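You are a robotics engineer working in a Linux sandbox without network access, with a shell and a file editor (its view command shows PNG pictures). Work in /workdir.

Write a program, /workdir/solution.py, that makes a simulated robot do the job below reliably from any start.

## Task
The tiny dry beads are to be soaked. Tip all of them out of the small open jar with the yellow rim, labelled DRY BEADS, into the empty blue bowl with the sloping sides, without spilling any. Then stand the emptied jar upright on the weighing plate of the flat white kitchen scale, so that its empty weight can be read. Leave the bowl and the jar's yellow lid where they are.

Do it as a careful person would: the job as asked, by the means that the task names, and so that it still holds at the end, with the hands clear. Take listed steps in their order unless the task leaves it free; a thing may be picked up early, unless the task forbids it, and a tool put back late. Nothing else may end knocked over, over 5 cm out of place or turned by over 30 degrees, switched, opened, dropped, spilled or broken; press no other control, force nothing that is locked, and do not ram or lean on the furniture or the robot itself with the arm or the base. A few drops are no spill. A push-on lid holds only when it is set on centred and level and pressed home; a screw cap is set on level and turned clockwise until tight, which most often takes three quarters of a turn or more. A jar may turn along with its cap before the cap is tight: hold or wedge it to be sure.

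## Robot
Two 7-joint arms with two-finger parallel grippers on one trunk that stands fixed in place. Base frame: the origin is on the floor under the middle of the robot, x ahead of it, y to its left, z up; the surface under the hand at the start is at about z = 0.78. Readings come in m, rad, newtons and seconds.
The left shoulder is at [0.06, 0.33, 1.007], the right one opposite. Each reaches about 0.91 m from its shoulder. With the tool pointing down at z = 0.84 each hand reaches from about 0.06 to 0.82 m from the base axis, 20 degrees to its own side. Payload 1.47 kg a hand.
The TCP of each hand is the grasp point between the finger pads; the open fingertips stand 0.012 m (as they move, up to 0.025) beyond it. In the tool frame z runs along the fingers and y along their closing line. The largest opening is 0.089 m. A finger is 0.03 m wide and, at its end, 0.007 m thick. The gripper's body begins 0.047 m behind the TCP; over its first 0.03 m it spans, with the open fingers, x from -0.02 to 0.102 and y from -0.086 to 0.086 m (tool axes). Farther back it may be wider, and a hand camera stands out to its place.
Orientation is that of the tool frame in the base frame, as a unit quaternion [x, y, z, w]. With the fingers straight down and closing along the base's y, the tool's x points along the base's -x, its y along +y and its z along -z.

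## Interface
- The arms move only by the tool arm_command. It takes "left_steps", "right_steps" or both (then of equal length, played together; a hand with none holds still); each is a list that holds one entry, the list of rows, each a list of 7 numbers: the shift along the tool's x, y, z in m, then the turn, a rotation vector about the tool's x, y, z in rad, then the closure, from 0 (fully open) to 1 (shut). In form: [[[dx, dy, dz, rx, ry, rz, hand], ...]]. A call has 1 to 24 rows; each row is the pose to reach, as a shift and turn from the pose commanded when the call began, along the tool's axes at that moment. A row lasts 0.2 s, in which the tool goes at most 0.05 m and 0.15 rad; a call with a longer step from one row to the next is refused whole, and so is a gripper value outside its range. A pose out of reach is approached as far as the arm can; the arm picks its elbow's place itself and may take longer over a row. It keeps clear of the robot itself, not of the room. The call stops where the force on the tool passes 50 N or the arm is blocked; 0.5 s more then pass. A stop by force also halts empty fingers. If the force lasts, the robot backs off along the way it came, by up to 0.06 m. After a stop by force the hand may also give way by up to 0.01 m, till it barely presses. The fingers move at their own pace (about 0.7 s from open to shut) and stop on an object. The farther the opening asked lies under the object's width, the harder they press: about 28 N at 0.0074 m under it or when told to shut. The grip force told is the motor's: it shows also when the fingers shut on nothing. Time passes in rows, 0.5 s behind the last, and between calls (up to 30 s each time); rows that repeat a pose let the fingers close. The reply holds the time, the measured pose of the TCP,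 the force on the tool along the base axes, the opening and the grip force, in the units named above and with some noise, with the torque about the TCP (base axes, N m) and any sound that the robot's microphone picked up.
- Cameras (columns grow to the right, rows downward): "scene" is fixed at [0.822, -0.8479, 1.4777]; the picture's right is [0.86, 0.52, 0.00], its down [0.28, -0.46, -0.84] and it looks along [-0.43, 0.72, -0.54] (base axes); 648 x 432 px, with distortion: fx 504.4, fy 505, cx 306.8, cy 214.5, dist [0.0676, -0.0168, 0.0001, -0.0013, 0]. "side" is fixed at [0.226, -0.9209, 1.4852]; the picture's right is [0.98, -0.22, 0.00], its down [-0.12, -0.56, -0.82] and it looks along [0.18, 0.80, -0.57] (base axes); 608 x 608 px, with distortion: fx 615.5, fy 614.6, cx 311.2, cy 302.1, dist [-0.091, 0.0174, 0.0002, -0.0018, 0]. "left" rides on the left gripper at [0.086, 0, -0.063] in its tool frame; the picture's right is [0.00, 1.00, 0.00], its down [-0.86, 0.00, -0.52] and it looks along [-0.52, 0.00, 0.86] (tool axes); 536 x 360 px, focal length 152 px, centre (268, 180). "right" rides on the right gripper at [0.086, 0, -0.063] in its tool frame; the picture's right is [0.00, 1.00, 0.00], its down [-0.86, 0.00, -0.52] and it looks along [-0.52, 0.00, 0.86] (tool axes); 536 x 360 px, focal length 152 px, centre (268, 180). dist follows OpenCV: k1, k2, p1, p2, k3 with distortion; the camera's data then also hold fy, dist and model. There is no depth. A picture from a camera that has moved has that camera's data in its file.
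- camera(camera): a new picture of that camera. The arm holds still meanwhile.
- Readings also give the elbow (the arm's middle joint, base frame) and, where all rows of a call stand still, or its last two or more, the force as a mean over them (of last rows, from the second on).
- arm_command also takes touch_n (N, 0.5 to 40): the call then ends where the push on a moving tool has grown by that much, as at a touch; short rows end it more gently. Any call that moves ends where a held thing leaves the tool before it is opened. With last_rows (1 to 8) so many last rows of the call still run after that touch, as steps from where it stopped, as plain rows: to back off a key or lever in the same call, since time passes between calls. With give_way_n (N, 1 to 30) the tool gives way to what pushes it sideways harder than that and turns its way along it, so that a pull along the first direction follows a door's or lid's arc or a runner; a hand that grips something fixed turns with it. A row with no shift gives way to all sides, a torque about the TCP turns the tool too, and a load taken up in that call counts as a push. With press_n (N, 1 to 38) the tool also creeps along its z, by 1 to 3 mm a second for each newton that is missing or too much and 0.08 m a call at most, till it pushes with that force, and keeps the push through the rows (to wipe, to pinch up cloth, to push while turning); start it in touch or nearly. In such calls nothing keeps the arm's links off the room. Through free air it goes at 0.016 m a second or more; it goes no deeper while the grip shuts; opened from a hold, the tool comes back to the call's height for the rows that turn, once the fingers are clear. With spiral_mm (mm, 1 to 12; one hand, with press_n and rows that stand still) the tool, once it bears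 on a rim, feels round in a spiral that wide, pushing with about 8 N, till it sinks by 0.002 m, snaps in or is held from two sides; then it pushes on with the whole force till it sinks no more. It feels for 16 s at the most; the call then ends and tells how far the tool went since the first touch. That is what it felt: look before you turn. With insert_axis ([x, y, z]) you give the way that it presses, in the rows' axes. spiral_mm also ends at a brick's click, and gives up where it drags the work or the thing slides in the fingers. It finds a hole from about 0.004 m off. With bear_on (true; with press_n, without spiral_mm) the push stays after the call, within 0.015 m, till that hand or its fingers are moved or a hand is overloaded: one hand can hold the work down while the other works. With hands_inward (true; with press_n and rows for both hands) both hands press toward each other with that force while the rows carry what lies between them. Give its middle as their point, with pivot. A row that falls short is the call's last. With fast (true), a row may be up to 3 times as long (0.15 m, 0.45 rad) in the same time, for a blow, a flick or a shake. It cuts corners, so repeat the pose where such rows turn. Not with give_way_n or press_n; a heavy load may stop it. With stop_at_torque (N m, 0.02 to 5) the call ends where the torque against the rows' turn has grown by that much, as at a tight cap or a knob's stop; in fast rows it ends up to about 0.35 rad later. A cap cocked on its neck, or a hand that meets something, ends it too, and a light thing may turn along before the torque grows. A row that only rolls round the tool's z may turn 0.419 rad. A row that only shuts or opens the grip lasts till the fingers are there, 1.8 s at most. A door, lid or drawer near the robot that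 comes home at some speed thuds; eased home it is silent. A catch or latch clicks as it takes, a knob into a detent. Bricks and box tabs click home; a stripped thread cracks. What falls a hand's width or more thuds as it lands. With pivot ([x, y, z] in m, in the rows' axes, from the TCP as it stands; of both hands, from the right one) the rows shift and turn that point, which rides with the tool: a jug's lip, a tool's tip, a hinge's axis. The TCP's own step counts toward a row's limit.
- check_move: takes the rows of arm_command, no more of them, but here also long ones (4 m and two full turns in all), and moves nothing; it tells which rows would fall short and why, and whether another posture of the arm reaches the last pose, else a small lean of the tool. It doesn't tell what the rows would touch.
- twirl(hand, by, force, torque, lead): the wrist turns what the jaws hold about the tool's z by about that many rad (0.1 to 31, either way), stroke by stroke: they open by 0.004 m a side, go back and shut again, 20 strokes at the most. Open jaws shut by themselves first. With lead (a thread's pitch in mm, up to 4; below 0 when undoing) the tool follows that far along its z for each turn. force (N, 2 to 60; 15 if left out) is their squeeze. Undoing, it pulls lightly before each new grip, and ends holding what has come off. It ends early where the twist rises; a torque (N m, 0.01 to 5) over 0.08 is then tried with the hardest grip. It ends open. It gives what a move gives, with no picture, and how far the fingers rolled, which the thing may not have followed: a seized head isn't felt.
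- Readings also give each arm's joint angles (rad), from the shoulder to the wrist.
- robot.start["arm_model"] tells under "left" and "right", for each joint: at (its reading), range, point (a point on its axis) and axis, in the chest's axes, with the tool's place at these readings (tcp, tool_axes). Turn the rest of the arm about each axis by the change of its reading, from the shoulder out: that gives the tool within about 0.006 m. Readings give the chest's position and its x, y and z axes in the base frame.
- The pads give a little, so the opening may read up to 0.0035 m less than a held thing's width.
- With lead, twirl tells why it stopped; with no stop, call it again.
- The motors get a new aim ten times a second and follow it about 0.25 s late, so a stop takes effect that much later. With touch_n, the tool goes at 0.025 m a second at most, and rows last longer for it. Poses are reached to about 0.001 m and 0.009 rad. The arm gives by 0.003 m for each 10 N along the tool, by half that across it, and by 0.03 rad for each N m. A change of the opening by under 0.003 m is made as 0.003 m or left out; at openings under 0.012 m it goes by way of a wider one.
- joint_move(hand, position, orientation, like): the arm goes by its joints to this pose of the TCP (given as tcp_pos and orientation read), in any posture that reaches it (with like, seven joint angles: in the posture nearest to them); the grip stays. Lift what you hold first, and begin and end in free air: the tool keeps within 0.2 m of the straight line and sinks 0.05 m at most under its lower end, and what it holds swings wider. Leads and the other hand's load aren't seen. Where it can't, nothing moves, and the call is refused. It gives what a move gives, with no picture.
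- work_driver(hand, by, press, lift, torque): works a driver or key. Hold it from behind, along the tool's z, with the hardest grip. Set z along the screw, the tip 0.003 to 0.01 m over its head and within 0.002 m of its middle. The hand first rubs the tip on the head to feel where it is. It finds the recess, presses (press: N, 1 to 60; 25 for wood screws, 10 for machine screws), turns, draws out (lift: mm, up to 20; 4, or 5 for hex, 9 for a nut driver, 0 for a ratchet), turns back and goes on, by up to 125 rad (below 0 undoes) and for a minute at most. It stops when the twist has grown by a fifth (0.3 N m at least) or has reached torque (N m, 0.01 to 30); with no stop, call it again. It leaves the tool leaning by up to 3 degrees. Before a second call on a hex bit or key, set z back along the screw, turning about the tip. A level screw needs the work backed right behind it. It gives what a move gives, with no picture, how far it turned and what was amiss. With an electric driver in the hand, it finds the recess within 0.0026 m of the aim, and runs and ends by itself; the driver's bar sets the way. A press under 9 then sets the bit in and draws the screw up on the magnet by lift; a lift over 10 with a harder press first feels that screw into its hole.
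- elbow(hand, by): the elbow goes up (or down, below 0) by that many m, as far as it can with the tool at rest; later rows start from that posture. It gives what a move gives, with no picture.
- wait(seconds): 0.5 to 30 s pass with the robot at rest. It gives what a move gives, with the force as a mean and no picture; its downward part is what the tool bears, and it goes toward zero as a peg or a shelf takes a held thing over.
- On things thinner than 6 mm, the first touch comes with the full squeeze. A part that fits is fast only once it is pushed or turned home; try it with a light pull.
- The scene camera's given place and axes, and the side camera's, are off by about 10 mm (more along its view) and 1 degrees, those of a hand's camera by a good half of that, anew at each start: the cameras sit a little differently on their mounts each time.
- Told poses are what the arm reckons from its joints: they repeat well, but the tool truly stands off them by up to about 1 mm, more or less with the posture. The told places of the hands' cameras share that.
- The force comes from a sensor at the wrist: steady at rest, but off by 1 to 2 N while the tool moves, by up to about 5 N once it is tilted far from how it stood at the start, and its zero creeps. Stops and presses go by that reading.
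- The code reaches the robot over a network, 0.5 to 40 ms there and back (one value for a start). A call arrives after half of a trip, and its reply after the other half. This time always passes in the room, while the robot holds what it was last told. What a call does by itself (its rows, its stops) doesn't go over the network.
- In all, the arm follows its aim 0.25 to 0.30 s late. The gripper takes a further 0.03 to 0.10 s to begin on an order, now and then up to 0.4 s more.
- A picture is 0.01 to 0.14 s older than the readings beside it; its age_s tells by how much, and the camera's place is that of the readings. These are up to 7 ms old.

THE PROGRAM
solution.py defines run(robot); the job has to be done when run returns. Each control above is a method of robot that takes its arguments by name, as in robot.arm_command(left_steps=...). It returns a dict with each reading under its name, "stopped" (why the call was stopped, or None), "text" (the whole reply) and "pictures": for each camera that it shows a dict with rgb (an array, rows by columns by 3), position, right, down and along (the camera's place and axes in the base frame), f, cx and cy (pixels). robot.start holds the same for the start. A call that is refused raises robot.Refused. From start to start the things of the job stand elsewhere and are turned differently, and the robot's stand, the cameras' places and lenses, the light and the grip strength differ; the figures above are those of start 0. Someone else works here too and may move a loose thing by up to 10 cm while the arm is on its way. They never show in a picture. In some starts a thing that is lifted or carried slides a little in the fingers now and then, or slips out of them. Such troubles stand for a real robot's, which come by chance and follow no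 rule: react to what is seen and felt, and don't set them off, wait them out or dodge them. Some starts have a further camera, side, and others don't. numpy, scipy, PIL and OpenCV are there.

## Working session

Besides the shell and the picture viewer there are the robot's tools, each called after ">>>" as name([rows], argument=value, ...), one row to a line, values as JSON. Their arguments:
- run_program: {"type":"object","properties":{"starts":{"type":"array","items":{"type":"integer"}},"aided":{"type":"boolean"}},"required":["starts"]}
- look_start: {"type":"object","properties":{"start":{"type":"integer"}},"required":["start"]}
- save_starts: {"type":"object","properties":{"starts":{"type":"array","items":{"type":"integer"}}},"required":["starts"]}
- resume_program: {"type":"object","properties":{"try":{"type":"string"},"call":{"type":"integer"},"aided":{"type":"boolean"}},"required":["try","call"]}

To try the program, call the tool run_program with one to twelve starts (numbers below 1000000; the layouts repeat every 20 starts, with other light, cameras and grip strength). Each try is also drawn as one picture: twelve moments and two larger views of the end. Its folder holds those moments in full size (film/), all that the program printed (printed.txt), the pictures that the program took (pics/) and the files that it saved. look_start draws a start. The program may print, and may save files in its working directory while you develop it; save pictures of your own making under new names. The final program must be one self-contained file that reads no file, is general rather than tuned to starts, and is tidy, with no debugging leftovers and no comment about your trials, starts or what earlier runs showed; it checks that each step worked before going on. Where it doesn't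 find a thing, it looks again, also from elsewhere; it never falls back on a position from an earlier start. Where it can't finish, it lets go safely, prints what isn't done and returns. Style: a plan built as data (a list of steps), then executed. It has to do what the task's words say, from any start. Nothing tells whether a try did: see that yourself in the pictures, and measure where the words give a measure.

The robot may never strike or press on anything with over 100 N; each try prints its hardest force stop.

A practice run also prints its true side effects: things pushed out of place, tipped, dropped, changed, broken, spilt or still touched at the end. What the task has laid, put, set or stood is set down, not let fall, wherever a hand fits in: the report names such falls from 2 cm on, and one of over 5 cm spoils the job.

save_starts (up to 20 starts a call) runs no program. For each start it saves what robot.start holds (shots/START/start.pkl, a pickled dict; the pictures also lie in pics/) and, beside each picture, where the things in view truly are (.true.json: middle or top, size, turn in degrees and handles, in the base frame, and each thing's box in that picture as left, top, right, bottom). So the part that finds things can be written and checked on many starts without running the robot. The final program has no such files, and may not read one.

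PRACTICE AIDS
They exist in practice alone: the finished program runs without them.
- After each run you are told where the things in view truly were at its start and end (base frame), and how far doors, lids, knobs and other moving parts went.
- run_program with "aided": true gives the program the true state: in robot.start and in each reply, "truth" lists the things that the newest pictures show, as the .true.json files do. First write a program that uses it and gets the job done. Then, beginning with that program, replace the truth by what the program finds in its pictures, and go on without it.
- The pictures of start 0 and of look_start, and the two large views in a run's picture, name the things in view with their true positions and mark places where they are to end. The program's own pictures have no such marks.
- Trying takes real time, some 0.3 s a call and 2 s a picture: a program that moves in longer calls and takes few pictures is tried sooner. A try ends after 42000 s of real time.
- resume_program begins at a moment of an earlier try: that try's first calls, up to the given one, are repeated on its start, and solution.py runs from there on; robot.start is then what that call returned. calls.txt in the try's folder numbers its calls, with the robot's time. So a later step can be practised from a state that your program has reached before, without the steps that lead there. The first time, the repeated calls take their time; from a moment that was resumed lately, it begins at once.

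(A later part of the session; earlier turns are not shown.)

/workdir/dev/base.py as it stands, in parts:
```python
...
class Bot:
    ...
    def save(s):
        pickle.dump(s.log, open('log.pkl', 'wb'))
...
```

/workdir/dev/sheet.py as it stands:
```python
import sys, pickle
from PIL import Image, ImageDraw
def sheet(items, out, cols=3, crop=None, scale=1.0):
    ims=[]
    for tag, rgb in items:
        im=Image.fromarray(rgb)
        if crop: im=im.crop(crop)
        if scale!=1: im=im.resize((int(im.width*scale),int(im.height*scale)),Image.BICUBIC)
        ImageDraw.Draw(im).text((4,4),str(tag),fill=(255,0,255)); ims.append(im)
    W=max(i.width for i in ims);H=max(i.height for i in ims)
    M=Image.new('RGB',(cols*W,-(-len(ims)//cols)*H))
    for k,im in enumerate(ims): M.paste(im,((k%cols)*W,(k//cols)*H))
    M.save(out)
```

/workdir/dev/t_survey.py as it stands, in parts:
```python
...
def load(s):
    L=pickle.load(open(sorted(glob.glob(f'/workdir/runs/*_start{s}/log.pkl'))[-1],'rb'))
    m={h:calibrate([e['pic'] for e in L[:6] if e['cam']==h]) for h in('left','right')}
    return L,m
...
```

```bash
cd /workdir && cat > dev/ends.py <<'EOF'
"""ends.py RUNPREFIX... : per try, the hand picture of the bowl after the pour, and the last one (jar on the scale)"""
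import sys,glob,json,numpy as np
from PIL import Image, ImageDraw
tiles=[]
for d in sorted(sum((glob.glob(f'/workdir/runs/{p}_start*') for p in sys.argv[1:]),[])):
    F=sorted(glob.glob(d+'/pics/*.png')); bowl=F[0]
    for f in F:
        try: j=json.load(open(f[:-4]+'.json'))
        except OSError: continue
        a=np.asarray(Image.open(f).convert('RGB')).astype(float)
        if a.shape[:2]!=(360,536): continue
        c=a[135:200,230:306]; blue=((np.minimum(c[...,1],c[...,2])-c[...,0])/(c.mean(-1)+20)>0.15).mean()
        if blue>0.3 and -0.5<j['along'][2]<-0.3 or (blue>0.3 and abs(j['along'][2]+0.6)<0.15): bowl=f
    t=Image.new('RGB',(380,200)); t.paste(Image.open(bowl).crop((178,90,358,290)).rotate(180),(0,0)); t.paste(Image.open(F[-1]).crop((168,50,368,250)),(180,0))
    ImageDraw.Draw(t).text((3,3),d.split('start')[1],fill=(255,0,255)); tiles.append(t)
cols=4; M=Image.new('RGB',(cols*386,-(-len(tiles)//cols)*204))
for k,t in enumerate(tiles): M.paste(t,(k%cols*386,k//cols*204))
M.save('/workdir/view/ends.png')
EOF
python3 dev/ends.py 019
```

```text
(no output)
```

View /workdir/view/ends.png

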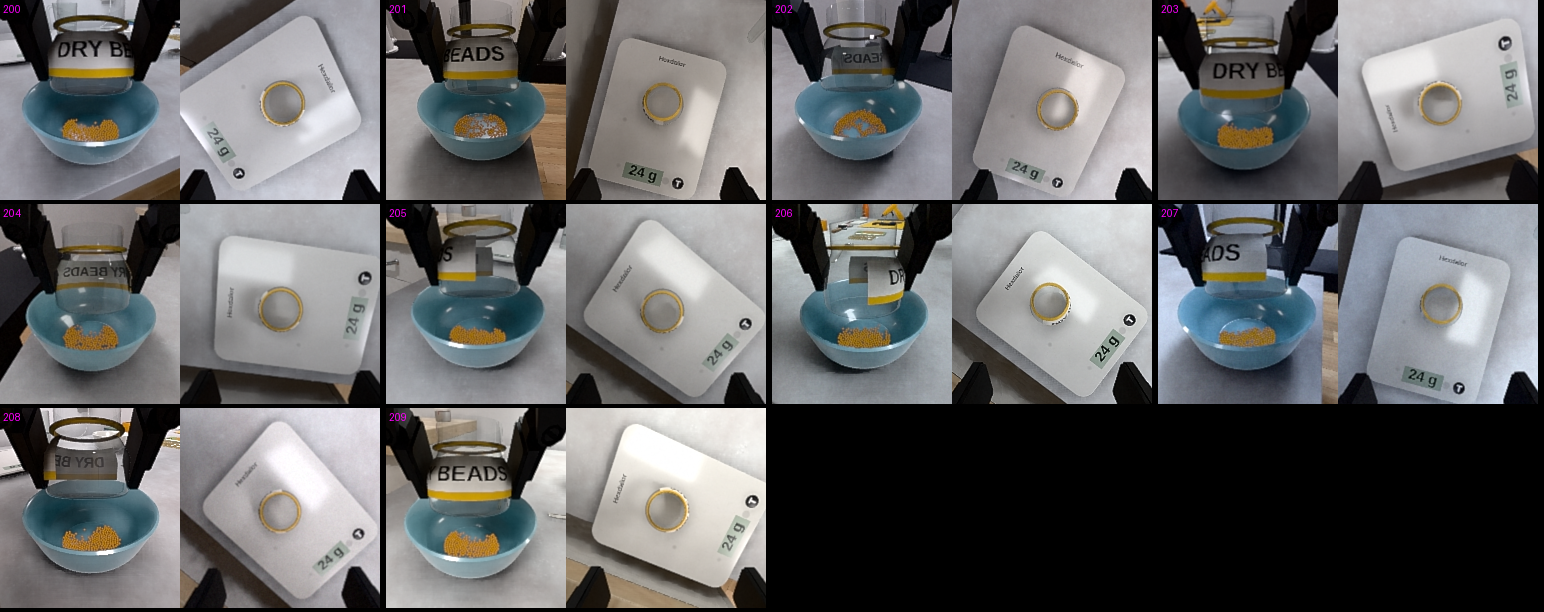

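>>> run_program(starts=[210,211,212,213,214,215,216,217,218,219])

```text
start 210: the program ran to its end; ended at 115 s after 62 calls; force stops 0; side effects: none; picture: runs/020_start210/film.png
truly, at the start (base frame, m): dry beads jar middle [0.321, -0.169, 0.806], turned 0.0 degrees; soaking bowl middle [0.498, 0.116, 0.81], turned -139.0 degrees; kitchen scale pan top [0.733, 0.09, 0.798], turned -90.0 degrees
truly, at the end (base frame, m): dry beads jar middle [0.738, 0.089, 0.824], turned -142.0 degrees; soaking bowl middle [0.498, 0.116, 0.81], turned -139.0 degrees; kitchen scale pan top [0.733, 0.09, 0.798], turned -90.0 degrees; dry beads jar lid middle [0.43, -0.35, 0.786], turned -90.0 degrees
truly, parts that move: kitchen scale tare button slides from 0 (shut) to 2 (open) mm: -0 at the start, -0 to -0 on the way, -0 at the end; dial turns from 0 (shut) to 355 (open) degrees: 0 at the start, 0 to 0 on the way, 0 at the end; top craft drawer unit drawer slides from 0 (shut) to 365 (open) mm: 0 at the start, 0 to 0 on the way, 0 at the end
Done: the beads are in the bowl, and the empty jar stands on the scale.

start 211: the program ran to its end; ended at 104 s after 56 calls; force stops 0; side effects: none; picture: runs/020_start211/film.png
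truly, at the start (base frame, m): dry beads jar middle [0.633, 0.015, 0.806], turned -160.0 degrees; soaking bowl middle [0.453, 0.004, 0.81], turned -81.0 degrees; kitchen scale pan top [0.806, 0.19, 0.798], turned -90.0 degrees; dry beads jar lid middle [0.43, -0.25, 0.786], turned -90.0 degrees; spoon middle [0.593, -0.14, 0.789], turned -82.0 degrees
truly, at the end (base frame, m): dry beads jar middle [0.808, 0.191, 0.824], turned -159.0 degrees; soaking bowl middle [0.453, 0.004, 0.81], turned -81.0 degrees; kitchen scale pan top [0.806, 0.19, 0.798], turned -90.0 degrees; dry beads jar lid middle [0.43, -0.25, 0.786], turned -90.0 degrees
truly, parts that move: kitchen scale tare button slides from 0 (shut) to 2 (open) mm: -0 at the start, -0 to -0 on the way, -0 at the end; dial turns from 0 (shut) to 355 (open) degrees: 0 at the start, 0 to 0 on the way, 0 at the end; top craft drawer unit drawer slides from 0 (shut) to 365 (open) mm: 0 at the start, 0 to 0 on the way, 0 at the end
Done: the beads are in the bowl, and the empty jar stands on the scale.

start 212: the program ran to its end; ended at 190 s after 98 calls; force stops 0; side effects: none; picture: runs/020_start212/film.png
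truly, at the start (base frame, m): dry beads jar middle [0.33, -0.351, 0.806], turned 143.0 degrees; soaking bowl middle [0.588, 0.024, 0.81], turned -6.0 degrees; kitchen scale pan top [0.818, 0.075, 0.798], turned -90.0 degrees
truly, at the end (base frame, m): dry beads jar middle [0.818, 0.078, 0.824], turned -157.0 degrees; soaking bowl middle [0.588, 0.024, 0.81], turned -6.0 degrees; kitchen scale pan top [0.818, 0.075, 0.798], turned -90.0 degrees; dry beads jar lid middle [0.48, -0.3, 0.786], turned -90.0 degrees
truly, parts that move: kitchen scale tare button slides from 0 (shut) to 2 (open) mm: -0 at the start, -0 to -0 on the way, -0 at the end; dial turns from 0 (shut) to 355 (open) degrees: 0 at the start, 0 to 0 on the way, 0 at the end; top craft drawer unit drawer slides from 0 (shut) to 365 (open) mm: 0 at the start, 0 to 0 on the way, 0 at the end
Could not tip the beads into the bowl: the jar left the fingers.
Done: the beads are in the bowl, and the empty jar stands on the scale.

start 213: the program ran to its end; ended at 117 s after 61 calls; force stops 0; side effects: none; picture: runs/020_start213/film.png
truly, at the start (base frame, m): dry beads jar middle [0.392, -0.175, 0.806], turned -97.0 degrees; soaking bowl middle [0.334, 0.132, 0.81], turned 125.0 degrees; kitchen scale pan top [0.715, 0.09, 0.798], turned -90.0 degrees; kitchen scale tare button middle [0.611, 0.035, 0.799], slid to -0.0 (shut 0.0, open 0.002)
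truly, at the end (base frame, m): dry beads jar middle [0.716, 0.094, 0.824], turned -135.0 degrees; soaking bowl middle [0.334, 0.132, 0.81], turned 125.0 degrees; kitchen scale pan top [0.715, 0.09, 0.798], turned -90.0 degrees; dry beads jar lid middle [0.43, -0.35, 0.786], turned -90.0 degrees
truly, parts that move: kitchen scale tare button slides from 0 (shut) to 2 (open) mm: -0 at the start, -0 to -0 on the way, -0 at the end; dial turns from 0 (shut) to 355 (open) degrees: 0 at the start, 0 to 0 on the way, 0 at the end; top craft drawer unit drawer slides from 0 (shut) to 365 (open) mm: 0 at the start, 0 to 0 on the way, 0 at the end
Done: the beads are in the bowl, and the empty jar stands on the scale.

start 214: the program ran to its end; ended at 120 s after 60 calls; force stops 0; side effects: none; picture: runs/020_start214/film.png
truly, at the start (base frame, m): dry beads jar middle [0.312, -0.155, 0.806], turned 156.0 degrees; soaking bowl middle [0.31, 0.164, 0.81], turned -98.0 degrees; kitchen scale pan top [0.719, 0.14, 0.798], turned -90.0 degrees; kitchen scale tare button middle [0.615, 0.085, 0.799], slid to -0.0 (shut 0.0, open 0.002); gift card middle [0.71, 0.48, 0.871], turned -86.0 degrees; spoon middle [0.506, -0.19, 0.789], turned -82.0 degrees
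truly, at the end (base frame, m): dry beads jar middle [0.717, 0.141, 0.824], turned -61.0 degrees; soaking bowl middle [0.31, 0.164, 0.81], turned -98.0 degrees; kitchen scale pan top [0.719, 0.14, 0.798], turned -90.0 degrees; dry beads jar lid middle [0.43, -0.3, 0.786], turned -90.0 degrees
truly, parts that move: kitchen scale tare button slides from 0 (shut) to 2 (open) mm: -0 at the start, -0 to -0 on the way, -0 at the end; dial turns from 0 (shut) to 355 (open) degrees: 0 at the start, 0 to 0 on the way, 0 at the end; top craft drawer unit drawer slides from 0 (shut) to 365 (open) mm: 0 at the start, 0 to 0 on the way, 0 at the end
Done: the beads are in the bowl, and the empty jar stands on the scale.

start 215: the program ran to its end; ended at 145 s after 78 calls; force stops 0; side effects: none; picture: runs/020_start215/film.png
truly, at the start (base frame, m): dry beads jar middle [0.229, -0.275, 0.806], turned 8.0 degrees; soaking bowl middle [0.423, -0.002, 0.81], turned -49.0 degrees; kitchen scale pan top [0.783, 0.14, 0.798], turned -90.0 degrees; dry beads jar lid middle [0.38, -0.3, 0.786], turned -90.0 degrees
truly, at the end (base frame, m): dry beads jar middle [0.782, 0.141, 0.824], turned -68.0 degrees; soaking bowl middle [0.423, -0.002, 0.81], turned -49.0 degrees; kitchen scale pan top [0.783, 0.14, 0.798], turned -90.0 degrees; dry beads jar lid middle [0.38, -0.3, 0.786], turned -90.0 degrees; clear phone case middle [0.599, -0.549, 0.785], turned -86.0 degrees; phone middle [0.599, -0.549, 0.785], turned -86.0 degrees; gift card middle [0.66, 0.48, 0.871], turned -86.0 degrees; water bead pouch middle [0.597, -0.436, 0.786]
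truly, parts that move: kitchen scale tare button slides from 0 (shut) to 2 (open) mm: -0 at the start, -0 to -0 on the way, -0 at the end; top craft drawer unit drawer slides from 0 (shut) to 365 (open) mm: 0 at the start, 0 to 0 on the way, 0 at the end; dial turns from 0 (shut) to 355 (open) degrees: 0 at the start, 0 to 0 on the way, 0 at the end; ink pad lid turns from 0 (shut) to 176 (open) degrees: 176 at the start, 176 to 176 on the way, 176 at the end
Done: the beads are in the bowl, and the empty jar stands on the scale.

start 216: the program ran to its end; ended at 192 s after 96 calls; force stops 0; side effects: none; picture: runs/020_start216/film.png
truly, at the start (base frame, m): dry beads jar middle [0.582, -0.391, 0.806], turned 147.0 degrees; soaking bowl middle [0.479, 0.122, 0.81], turned -62.0 degrees; kitchen scale pan top [0.767, 0.09, 0.798], turned -90.0 degrees; kitchen scale tare button middle [0.663, 0.035, 0.799], slid to -0.0 (shut 0.0, open 0.002)
truly, at the end (base frame, m): dry beads jar middle [0.767, 0.087, 0.824], turned 165.0 degrees; soaking bowl middle [0.479, 0.122, 0.81], turned -62.0 degrees; kitchen scale pan top [0.767, 0.09, 0.798], turned -90.0 degrees; dry beads jar lid middle [0.48, -0.35, 0.786], turned -90.0 degrees
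truly, parts that move: kitchen scale tare button slides from 0 (shut) to 2 (open) mm: -0 at the start, -0 to -0 on the way, -0 at the end; dial turns from 0 (shut) to 355 (open) degrees: 0 at the start, 0 to 0 on the way, 0 at the end; rubber roll turns from 0 (shut) to 360 (open) degrees: 0 at the start, 0 to 0 on the way, 0 at the end; top craft drawer unit drawer slides from 0 (shut) to 365 (open) mm: 0 at the start, 0 to 0 on the way, 0 at the end
Could not tip the beads into the bowl: the jar left the fingers.
Done: the beads are in the bowl, and the empty jar stands on the scale.

start 217: the program ran to its end; ended at 156 s after 78 calls; force stops 0; side effects: none; picture: runs/020_start217/film.png
truly, at the start (base frame, m): dry beads jar middle [0.666, -0.396, 0.806], turned -38.0 degrees; soaking bowl middle [0.466, -0.103, 0.81], turned -98.0 degrees; kitchen scale pan top [0.846, 0.09, 0.798], turned -90.0 degrees
truly, at the end (base frame, m): dry beads jar middle [0.853, 0.091, 0.824], turned 2.0 degrees; soaking bowl middle [0.466, -0.103, 0.81], turned -98.0 degrees; kitchen scale pan top [0.846, 0.09, 0.798], turned -90.0 degrees; dry beads jar lid middle [0.43, -0.35, 0.786], turned -90.0 degrees
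truly, parts that move: kitchen scale tare button slides from 0 (shut) to 2 (open) mm: -0 at the start, -0 to -0 on the way, -0 at the end; dial turns from 0 (shut) to 355 (open) degrees: 0 at the start, 0 to 0 on the way, 0 at the end; rubber roll turns from 0 (shut) to 360 (open) degrees: 0 at the start, 0 to 0 on the way, 0 at the end; top craft drawer unit drawer slides from 0 (shut) to 365 (open) mm: 0 at the start, 0 to 0 on the way, 0 at the end; ink pad lid turns from 0 (shut) to 176 (open) degrees: 176 at the start, 176 to 176 on the way, 176 at the end
Done: the beads are in the bowl, and the empty jar stands on the scale.

start 218: the program ran to its end; ended at 116 s after 60 calls; force stops 0; side effects: none; picture: runs/020_start218/film.png
truly, at the start (base frame, m): dry beads jar middle [0.385, -0.415, 0.806], turned 117.0 degrees; soaking bowl middle [0.508, 0.132, 0.81], turned 127.0 degrees; kitchen scale pan top [0.768, 0.076, 0.798], turned -90.0 degrees; dry beads jar lid middle [0.43, -0.3, 0.786], turned -90.0 degrees
truly, at the end (base frame, m): dry beads jar middle [0.772, 0.075, 0.824], turned -165.0 degrees; soaking bowl middle [0.508, 0.132, 0.81], turned 127.0 degrees; kitchen scale pan top [0.768, 0.076, 0.798], turned -90.0 degrees; dry beads jar lid middle [0.43, -0.3, 0.786], turned -90.0 degrees
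truly, parts that move: kitchen scale tare button slides from 0 (shut) to 2 (open) mm: -0 at the start, -0 to -0 on the way, -0 at the end; dial turns from 0 (shut) to 355 (open) degrees: 0 at the start, 0 to 0 on the way, 0 at the end
Done: the beads are in the bowl, and the empty jar stands on the scale.

start 219: the program ran to its end; ended at 122 s after 62 calls; force stops 0; side effects: none; picture: runs/020_start219/film.png
truly, at the start (base frame, m): dry beads jar middle [0.402, -0.43, 0.806], turned -142.0 degrees; soaking bowl middle [0.551, 0.177, 0.81], turned 51.0 degrees; kitchen scale pan top [0.818, 0.08, 0.798], turned -90.0 degrees; dry beads jar lid middle [0.48, -0.3, 0.786], turned -90.0 degrees
truly, at the end (base frame, m): dry beads jar middle [0.822, 0.078, 0.824], turned -103.0 degrees; soaking bowl middle [0.551, 0.177, 0.81], turned 51.0 degrees; kitchen scale pan top [0.818, 0.08, 0.798], turned -90.0 degrees; dry beads jar lid middle [0.48, -0.3, 0.786], turned -90.0 degrees
truly, parts that move: kitchen scale tare button slides from 0 (shut) to 2 (open) mm: -0 at the start, -0 to -0 on the way, -0 at the end; top craft drawer unit drawer slides from 0 (shut) to 365 (open) mm: 0 at the start, 0 to 0 on the way, 0 at the end
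Done: the beads are in the bowl, and the empty jar stands on the scale.
```

```bash
cd /workdir && python3 dev/ends.py 020; cat runs/020_start216/calls.txt | sed -n 20,36p; ls runs/020_start216/pics | wc -l
```

```text
20 36.5 s camera
21 43.8 s arm_command
22 48.0 s arm_command
23 48.0 s camera
24 53.0 s arm_command
25 55.8 s arm_command
26 55.8 s camera
27 57.9 s arm_command
28 58.0 s camera
29 59.8 s arm_command
30 59.8 s camera
31 62.4 s arm_command
32 63.6 s arm_command
33 64.9 s arm_command
34 66.1 s arm_command
35 67.2 s arm_command
36 70.4 s arm_command
60
```

View /workdir/view/ends.png

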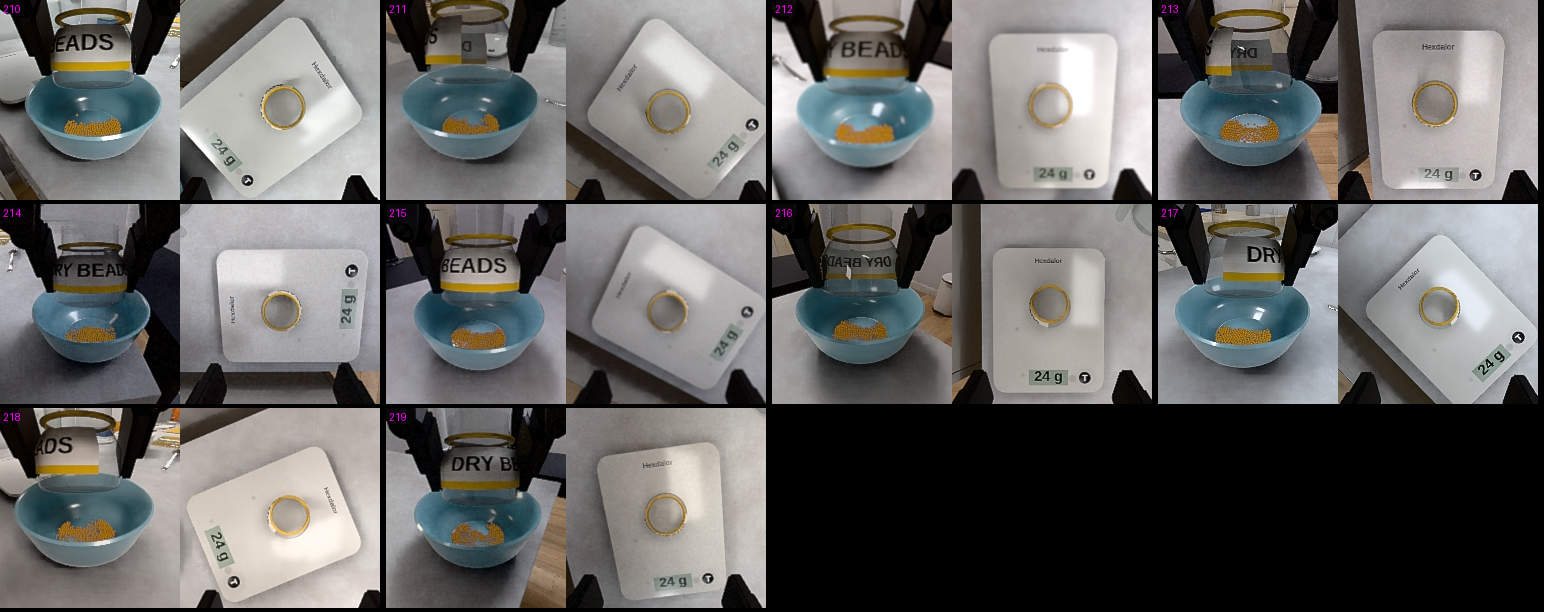

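```bash
cd /workdir && ls runs/020_start216/pics/*.png | xargs -n1 basename | paste -sd' '; python3 - <<'EOF'
import glob,sys,numpy as np
sys.path.insert(0,'/workdir/dev')
from sheet import sheet
from PIL import Image
items=[]
for d in ('019_start204','020_start212','020_start216'):
    F=[f for f in sorted(glob.glob(f'/workdir/runs/{d}/pics/*.png')) if not f.split('/')[-1].startswith('000')]
    for k in (6,16,17): items.append((d[-3:]+' '+F[k].split('/')[-1],np.asarray(Image.open(F[k]).convert('RGB'))[20:260,98:438]))
sheet(items,'/workdir/view/s.png',3,None,1.5)
EOF
```

```text
000_left.png 000_right.png 000_scene.png 000_side.png 010_right.png 013_right.png 015_right.png 020_left.png 023_left.png 025_left.png 029_right.png 033_right.png 035_right.png 038_right.png 050_right.png 052_right.png 055_right.png 060_left.png 063_left.png 065_left.png 070_right.png 074_right.png 076_right.png 079_right.png 088_right.png 091_right.png 100_right.png 106_right.png 111_right.png 116_right.png
```

View /workdir/view/s.png

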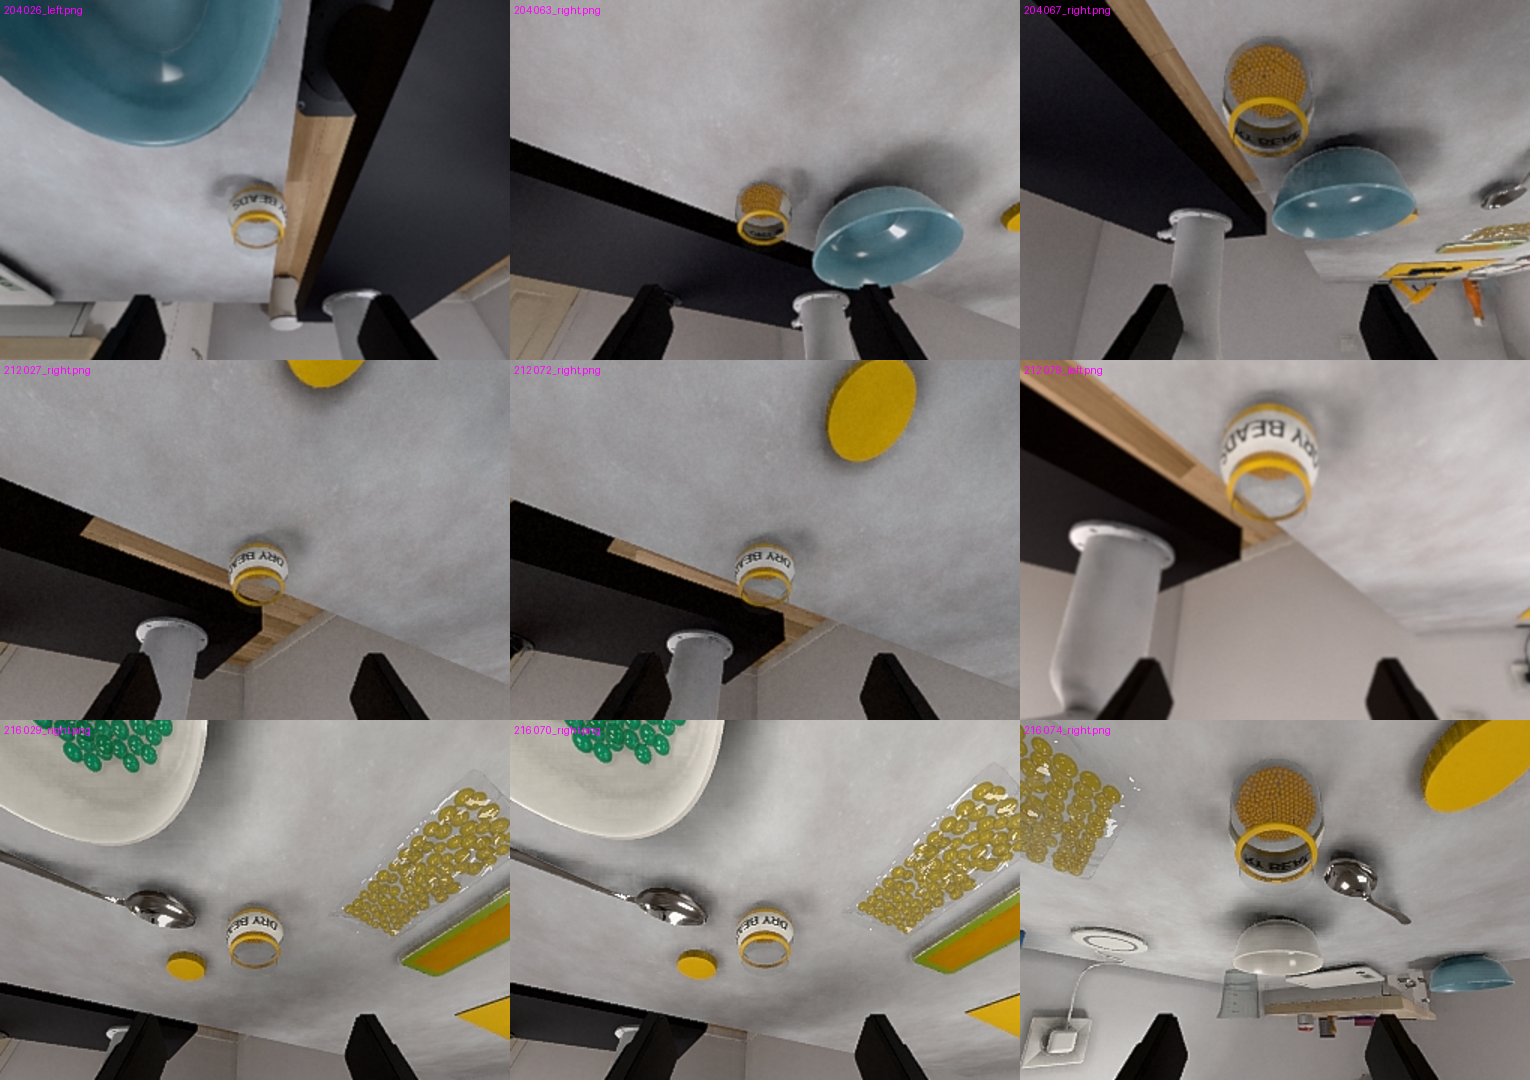

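>>> run_program(starts=[48101,73316,90577,15239,66407,32091,804126,517443,290858,671230])

```text
start 48101: the program ran to its end; ended at 147 s after 76 calls; force stops 0; side effects: none; picture: runs/021_start48101/film.png
truly, at the start (base frame, m): dry beads jar middle [0.299, -0.158, 0.806], turned 66.0 degrees; soaking bowl middle [0.519, 0.135, 0.81], turned -126.0 degrees; kitchen scale pan top [0.835, 0.09, 0.798], turned -90.0 degrees; dry beads jar lid middle [0.43, -0.35, 0.786], turned -90.0 degrees
truly, at the end (base frame, m): dry beads jar middle [0.838, 0.09, 0.824], turned 83.0 degrees; soaking bowl middle [0.519, 0.135, 0.81], turned -126.0 degrees; kitchen scale pan top [0.835, 0.09, 0.798], turned -90.0 degrees; dry beads jar lid middle [0.43, -0.35, 0.786], turned -90.0 degrees
truly, parts that move: kitchen scale tare button slides from 0 (shut) to 2 (open) mm: -0 at the start, -0 to -0 on the way, -0 at the end; dial turns from 0 (shut) to 355 (open) degrees: 0 at the start, 0 to 0 on the way, 0 at the end; top craft drawer unit drawer slides from 0 (shut) to 365 (open) mm: 0 at the start, 0 to 0 on the way, 0 at the end
Done: the beads are in the bowl, and the empty jar stands on the scale.

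start 73316: the program ran to its end; ended at 127 s after 63 calls; force stops 0; side effects: none; picture: runs/021_start73316/film.png
truly, at the start (base frame, m): dry beads jar middle [0.582, -0.391, 0.806], turned 147.0 degrees; soaking bowl middle [0.479, 0.122, 0.81], turned -62.0 degrees; kitchen scale pan top [0.767, 0.09, 0.798], turned -90.0 degrees
truly, at the end (base frame, m): dry beads jar middle [0.766, 0.091, 0.824], turned 165.0 degrees; soaking bowl middle [0.479, 0.122, 0.81], turned -62.0 degrees; kitchen scale pan top [0.767, 0.09, 0.798], turned -90.0 degrees; dry beads jar lid middle [0.48, -0.35, 0.786], turned -90.0 degrees
truly, parts that move: kitchen scale tare button slides from 0 (shut) to 2 (open) mm: -0 at the start, -0 to -0 on the way, -0 at the end; dial turns from 0 (shut) to 355 (open) degrees: 0 at the start, 0 to 0 on the way, 0 at the end; top craft drawer unit drawer slides from 0 (shut) to 365 (open) mm: 0 at the start, 0 to 0 on the way, 0 at the end
Done: the beads are in the bowl, and the empty jar stands on the scale.

start 90577: the program ran to its end; ended at 153 s after 79 calls; force stops 0; side effects: none; picture: runs/021_start90577/film.png
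truly, at the start (base frame, m): dry beads jar middle [0.666, -0.396, 0.806], turned -38.0 degrees; soaking bowl middle [0.466, -0.103, 0.81], turned -98.0 degrees; kitchen scale pan top [0.846, 0.09, 0.798], turned -90.0 degrees
truly, at the end (base frame, m): dry beads jar middle [0.85, 0.089, 0.824], turned 0.0 degrees; soaking bowl middle [0.466, -0.103, 0.81], turned -98.0 degrees; kitchen scale pan top [0.846, 0.09, 0.798], turned -90.0 degrees; dry beads jar lid middle [0.43, -0.35, 0.786], turned -90.0 degrees
truly, parts that move: kitchen scale tare button slides from 0 (shut) to 2 (open) mm: -0 at the start, -0 to -0 on the way, -0 at the end; dial turns from 0 (shut) to 355 (open) degrees: 0 at the start, 0 to 0 on the way, 0 at the end; rubber roll turns from 0 (shut) to 360 (open) degrees: 0 at the start, 0 to 0 on the way, 0 at the end; top craft drawer unit drawer slides from 0 (shut) to 365 (open) mm: 0 at the start, 0 to 0 on the way, 0 at the end; ink pad lid turns from 0 (shut) to 176 (open) degrees: 176 at the start, 176 to 176 on the way, 176 at the end
Done: the beads are in the bowl, and the empty jar stands on the scale.

start 15239: the program ran to its end; ended at 487 s after 240 calls; force stops 0; side effects: none; picture: runs/021_start15239/film.png
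truly, at the start (base frame, m): dry beads jar middle [0.402, -0.43, 0.806], turned -142.0 degrees; soaking bowl middle [0.551, 0.177, 0.81], turned 51.0 degrees; kitchen scale pan top [0.818, 0.08, 0.798], turned -90.0 degrees; dry beads jar lid middle [0.48, -0.3, 0.786], turned -90.0 degrees
truly, at the end (base frame, m): dry beads jar middle [0.571, 0.183, 0.813], turned 153.0 degrees; soaking bowl middle [0.563, 0.178, 0.81], turned 52.0 degrees; kitchen scale pan top [0.818, 0.08, 0.798], turned -90.0 degrees; dry beads jar lid middle [0.48, -0.3, 0.786], turned -90.0 degrees
truly, parts that move: kitchen scale tare button slides from 0 (shut) to 2 (open) mm: -0 at the start, -0 to -0 on the way, -0 at the end; dial turns from 0 (shut) to 355 (open) degrees: 0 at the start, 0 to 0 on the way, 0 at the end; top craft drawer unit drawer slides from 0 (shut) to 365 (open) mm: 0 at the start, 0 to 0 on the way, 0 at the end
Could not tip the beads into the bowl: the jar left the fingers.
Could not pick up the jar: the hand met something beside the jar.
Could not pick up the jar: the hand met something beside the jar.
Could not pick up the jar: the hand met something beside the jar.
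Could not pick up the jar: the hand met something beside the jar.
Could not pick up the jar: the hand met something beside the jar.
Could not pick up the jar: the hand met something beside the jar.
Could not pick up the jar: the hand met something beside the jar.
Not done: tipping all the beads into the bowl, standing the jar on the scale.

start 66407: the program ran to its end; ended at 196 s after 101 calls; force stops 0; side effects: none; picture: runs/021_start66407/film.png
truly, at the start (base frame, m): dry beads jar middle [0.386, -0.226, 0.806], turned 42.0 degrees; soaking bowl middle [0.545, 0.113, 0.81], turned -131.0 degrees; kitchen scale pan top [0.818, 0.041, 0.798], turned -90.0 degrees; dry beads jar lid middle [0.48, -0.35, 0.786], turned -90.0 degrees; spoon middle [0.605, -0.289, 0.789], turned -82.0 degrees
truly, at the end (base frame, m): dry beads jar middle [0.821, 0.038, 0.824], turned -180.0 degrees; soaking bowl middle [0.545, 0.113, 0.81], turned -131.0 degrees; kitchen scale pan top [0.818, 0.041, 0.798], turned -90.0 degrees; dry beads jar lid middle [0.48, -0.35, 0.786], turned -90.0 degrees
truly, parts that move: kitchen scale tare button slides from 0 (shut) to 2 (open) mm: -0 at the start, -0 to -0 on the way, -0 at the end; dial turns from 0 (shut) to 355 (open) degrees: 0 at the start, 0 to 0 on the way, 0 at the end; top craft drawer unit drawer slides from 0 (shut) to 365 (open) mm: 0 at the start, 0 to 0 on the way, 0 at the end
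Could not tip the beads into the bowl: the jar left the fingers.
Done: the beads are in the bowl, and the empty jar stands on the scale.

start 32091: the program ran to its end; ended at 105 s after 57 calls; force stops 0; side effects: none; picture: runs/021_start32091/film.png
truly, at the start (base frame, m): dry beads jar middle [0.633, 0.015, 0.806], turned -160.0 degrees; soaking bowl middle [0.453, 0.004, 0.81], turned -81.0 degrees; kitchen scale pan top [0.806, 0.19, 0.798], turned -90.0 degrees; dry beads jar lid middle [0.43, -0.25, 0.786], turned -90.0 degrees
truly, at the end (base frame, m): dry beads jar middle [0.807, 0.194, 0.824], turned -160.0 degrees; soaking bowl middle [0.453, 0.004, 0.81], turned -81.0 degrees; kitchen scale pan top [0.806, 0.19, 0.798], turned -90.0 degrees; dry beads jar lid middle [0.43, -0.25, 0.786], turned -90.0 degrees
truly, parts that move: kitchen scale tare button slides from 0 (shut) to 2 (open) mm: -0 at the start, -0 to -0 on the way, -0 at the end; dial turns from 0 (shut) to 355 (open) degrees: 0 at the start, 0 to 0 on the way, 0 at the end; top craft drawer unit drawer slides from 0 (shut) to 365 (open) mm: 0 at the start, 0 to 0 on the way, 0 at the end
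Done: the beads are in the bowl, and the empty jar stands on the scale.

start 804126: the program ran to its end; ended at 138 s after 77 calls; force stops 0; side effects: none; picture: runs/021_start804126/film.png
truly, at the start (base frame, m): dry beads jar middle [0.475, -0.232, 0.806], turned -116.0 degrees; soaking bowl middle [0.412, 0.098, 0.81], turned -32.0 degrees; kitchen scale pan top [0.834, 0.09, 0.798], turned -90.0 degrees; dry beads jar lid middle [0.43, -0.35, 0.786], turned -90.0 degrees; spoon middle [0.621, -0.24, 0.789], turned -82.0 degrees
truly, at the end (base frame, m): dry beads jar middle [0.836, 0.093, 0.824], turned -3.0 degrees; soaking bowl middle [0.412, 0.098, 0.81], turned -32.0 degrees; kitchen scale pan top [0.834, 0.09, 0.798], turned -90.0 degrees; dry beads jar lid middle [0.43, -0.35, 0.786], turned -90.0 degrees
truly, parts that move: kitchen scale tare button slides from 0 (shut) to 2 (open) mm: -0 at the start, -0 to -0 on the way, -0 at the end; dial turns from 0 (shut) to 355 (open) degrees: 0 at the start, 0 to 0 on the way, 0 at the end; phone power key slides from 0 (shut) to 0 (open) mm: -0 at the start, -0 to -0 on the way, -0 at the end; top craft drawer unit drawer slides from 0 (shut) to 365 (open) mm: 0 at the start, 0 to 0 on the way, 0 at the end
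Done: the beads are in the bowl, and the empty jar stands on the scale.

start 517443: the program ran to its end; ended at 116 s after 59 calls; force stops 0; side effects: none; picture: runs/021_start517443/film.png
truly, at the start (base frame, m): dry beads jar middle [0.237, -0.078, 0.806], turned -161.0 degrees; soaking bowl middle [0.361, 0.216, 0.81], turned 28.0 degrees; kitchen scale pan top [0.687, 0.19, 0.798], turned -90.0 degrees; spoon middle [0.474, -0.14, 0.789], turned -82.0 degrees; dry beads jar lid middle [0.38, -0.25, 0.786], turned -90.0 degrees; bead bowl middle [0.609, -0.14, 0.808], turned -90.0 degrees
truly, at the end (base frame, m): dry beads jar middle [0.689, 0.191, 0.824], turned 10.0 degrees; soaking bowl middle [0.361, 0.216, 0.81], turned 28.0 degrees; kitchen scale pan top [0.687, 0.19, 0.798], turned -90.0 degrees; orange tape liner middle [0.586, -0.501, 0.79], its own corners [[0.531, -0.479, 0.79], [0.535, -0.53, 0.79], [0.64, -0.522, 0.79], [0.636, -0.471, 0.79]], 100% lying open; gift card middle [0.66, 0.53, 0.871], turned -86.0 degrees; clear phone case middle [0.599, -0.499, 0.785], turned -86.0 degrees; phone middle [0.599, -0.499, 0.785], turned -86.0 degrees; dry beads jar lid middle [0.38, -0.25, 0.786], turned -90.0 degrees
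truly, parts that move: kitchen scale tare button slides from 0 (shut) to 2 (open) mm: -0 at the start, -0 to -0 on the way, -0 at the end; dial turns from 0 (shut) to 355 (open) degrees: 0 at the start, 0 to 0 on the way, 0 at the end; top craft drawer unit drawer slides from 0 (shut) to 365 (open) mm: 0 at the start, 0 to 0 on the way, 0 at the end; ink pad lid turns from 0 (shut) to 176 (open) degrees: 176 at the start, 176 to 176 on the way, 176 at the end
Done: the beads are in the bowl, and the empty jar stands on the scale.

start 290858: the program ran to its end; ended at 174 s after 97 calls; force stops 0; side effects: none; picture: runs/021_start290858/film.png
truly, at the start (base frame, m): dry beads jar middle [0.385, -0.415, 0.806], turned 117.0 degrees; soaking bowl middle [0.508, 0.132, 0.81], turned 127.0 degrees; kitchen scale pan top [0.768, 0.076, 0.798], turned -90.0 degrees; dry beads jar lid middle [0.43, -0.3, 0.786], turned -90.0 degrees
truly, at the end (base frame, m): dry beads jar middle [0.77, 0.077, 0.824], turned -168.0 degrees; soaking bowl middle [0.508, 0.132, 0.81], turned 127.0 degrees; kitchen scale pan top [0.768, 0.076, 0.798], turned -90.0 degrees; dry beads jar lid middle [0.43, -0.3, 0.786], turned -90.0 degrees; orange tape liner middle [0.635, -0.551, 0.79], its own corners [[0.581, -0.529, 0.79], [0.585, -0.58, 0.79], [0.69, -0.572, 0.79], [0.686, -0.521, 0.79]], 100% lying open
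truly, parts that move: kitchen scale tare button slides from 0 (shut) to 2 (open) mm: -0 at the start, -0 to -0 on the way, -0 at the end; dial turns from 0 (shut) to 355 (open) degrees: 0 at the start, 0 to 0 on the way, 0 at the end; top craft drawer unit drawer slides from 0 (shut) to 365 (open) mm: 0 at the start, 0 to 0 on the way, 0 at the end
Could not confirm that the empty jar stands on the scale: the jar does not stand on the weighing plate.
Done: the beads are in the bowl, and the empty jar stands on the scale.

start 671230: the program ran to its end; ended at 115 s after 60 calls; force stops 0; side effects: none; picture: runs/021_start671230/film.png
truly, at the start (base frame, m): dry beads jar middle [0.321, -0.169, 0.806], turned 0.0 degrees; soaking bowl middle [0.498, 0.116, 0.81], turned -139.0 degrees; kitchen scale pan top [0.733, 0.09, 0.798], turned -90.0 degrees; dry beads jar lid middle [0.43, -0.35, 0.786], turned -90.0 degrees; spoon middle [0.52, -0.24, 0.789], turned -82.0 degrees
truly, at the end (base frame, m): dry beads jar middle [0.737, 0.091, 0.824], turned -143.0 degrees; soaking bowl middle [0.498, 0.116, 0.81], turned -139.0 degrees; kitchen scale pan top [0.733, 0.09, 0.798], turned -90.0 degrees; dry beads jar lid middle [0.43, -0.35, 0.786], turned -90.0 degrees
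truly, parts that move: kitchen scale tare button slides from 0 (shut) to 2 (open) mm: -0 at the start, -0 to -0 on the way, -0 at the end; dial turns from 0 (shut) to 355 (open) degrees: 0 at the start, 0 to 0 on the way, 0 at the end; top craft drawer unit drawer slides from 0 (shut) to 365 (open) mm: 0 at the start, 0 to 0 on the way, 0 at the end
Done: the beads are in the bowl, and the empty jar stands on the scale.
```

View /workdir/runs/021_start15239/film.png

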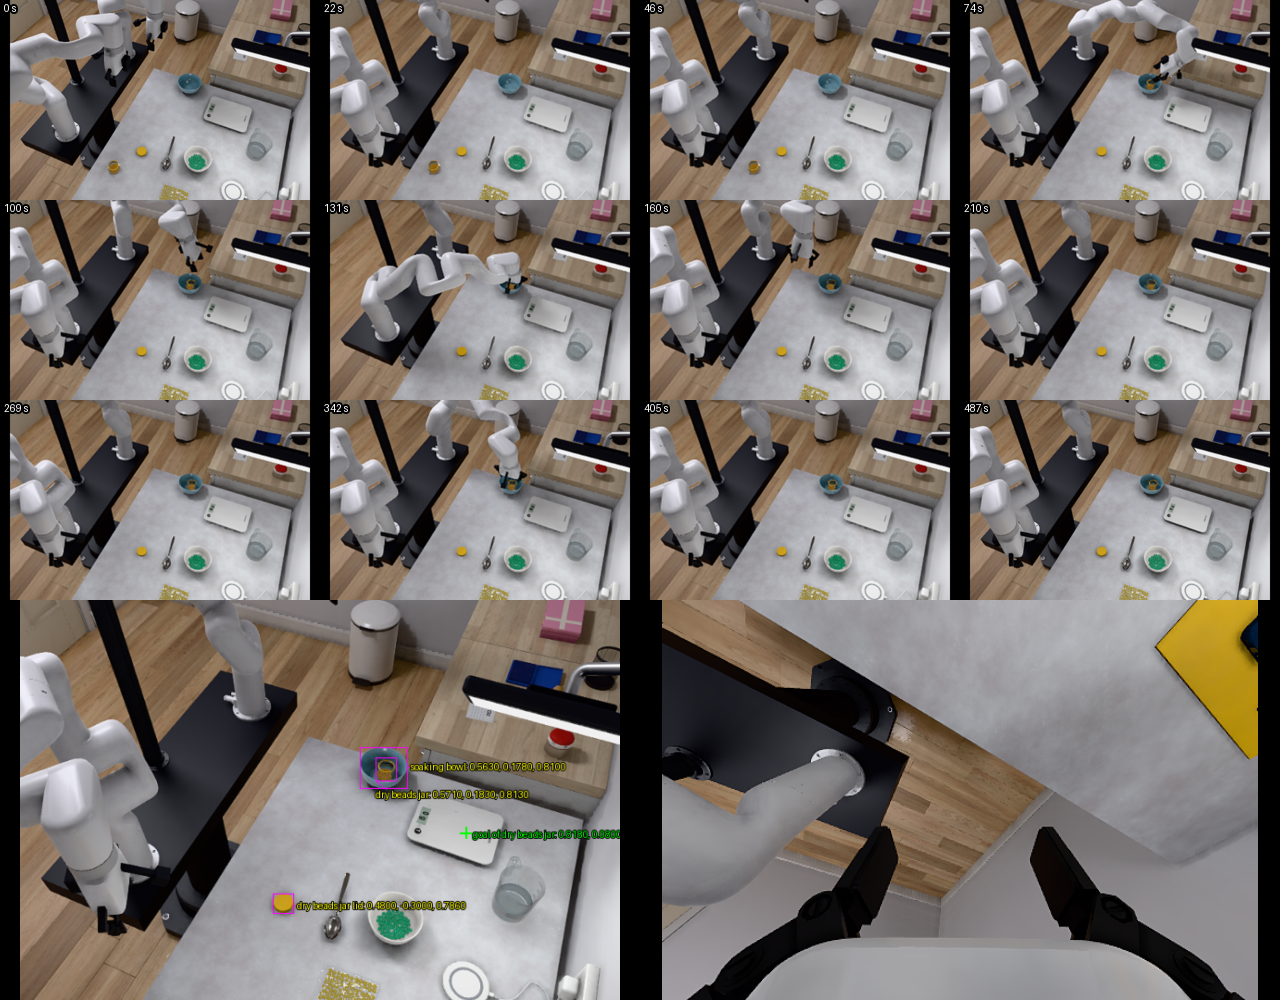

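```bash
cd /workdir && sed -n 24,62p runs/021_start15239/calls.txt | paste -sd';'; ls runs/021_start15239/pics/*.png | xargs -n1 basename | head -28 | paste -sd' '; echo; ls runs/021_start290858/pics/*.png | xargs -n1 basename | paste -sd' '; python3 - <<'EOF'
import glob,sys,numpy as np
sys.path.insert(0,'/workdir/dev')
from sheet import sheet
from PIL import Image
items=[]
for d,ks in (('021_start15239',(9,10,11,18,19,20)),('021_start290858',(14,15,22))):
    F=[f for f in sorted(glob.glob(f'/workdir/runs/{d}/pics/*.png')) if not f.split('/')[-1].startswith('000')]
    for k in ks: items.append((d[9:]+' '+F[k].split('/')[-1],np.asarray(Image.open(F[k]).convert('RGB'))[20:290,98:438]))
sheet(items,'/workdir/view/s.png',3,None,1.3)
EOF
```

```text
24 53.8 s arm_command;25 55.1 s elbow;26 55.1 s camera;27 57.5 s arm_command;28 57.5 s camera;29 60.1 s arm_command;30 60.2 s camera;31 62.7 s arm_command;32 63.9 s arm_command;33 64.9 s arm_command;34 68.8 s arm_command;35 72.9 s arm_command;36 74.1 s arm_command;37 75.0 s arm_command;38 77.7 s arm_command;39 80.2 s arm_command;40 82.6 s arm_command;41 82.6 s camera;42 86.6 s arm_command;43 86.6 s camera;44 90.6 s arm_command;45 90.6 s camera;46 94.0 s arm_command;47 96.4 s arm_command;48 96.4 s camera;49 99.6 s arm_command;50 99.6 s camera;51 103.0 s arm_command;52 103.0 s camera;53 108.9 s arm_command;54 109.9 s elbow;55 110.0 s camera;56 115.8 s arm_command;57 119.1 s arm_command;58 123.1 s arm_command;59 124.1 s elbow;60 124.1 s camera;61 127.2 s arm_command;62 127.2 s camera
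000_left.png 000_right.png 000_scene.png 000_side.png 008_right.png 010_right.png 013_right.png 018_left.png 021_left.png 023_left.png 027_right.png 034_left.png 036_left.png 039_left.png 053_right.png 056_right.png 058_right.png 062_left.png 065_left.png 067_left.png 071_left.png 078_right.png 080_right.png 082_right.png 089_right.png 091_right.png 093_right.png 098_left.png

000_left.png 000_right.png 000_scene.png 000_side.png 008_right.png 010_right.png 013_right.png 018_left.png 020_left.png 023_left.png 028_right.png 031_right.png 033_right.png 035_right.png 046_right.png 048_right.png 058_right.png 063_right.png 069_right.png 075_right.png 078_right.png 081_right.png 083_right.png 088_left.png 091_left.png 093_left.png 096_left.png 098_left.png 100_left.png 102_left.png 108_left.png 114_left.png 119_left.pngxargs: basename: terminated by signal 13
```

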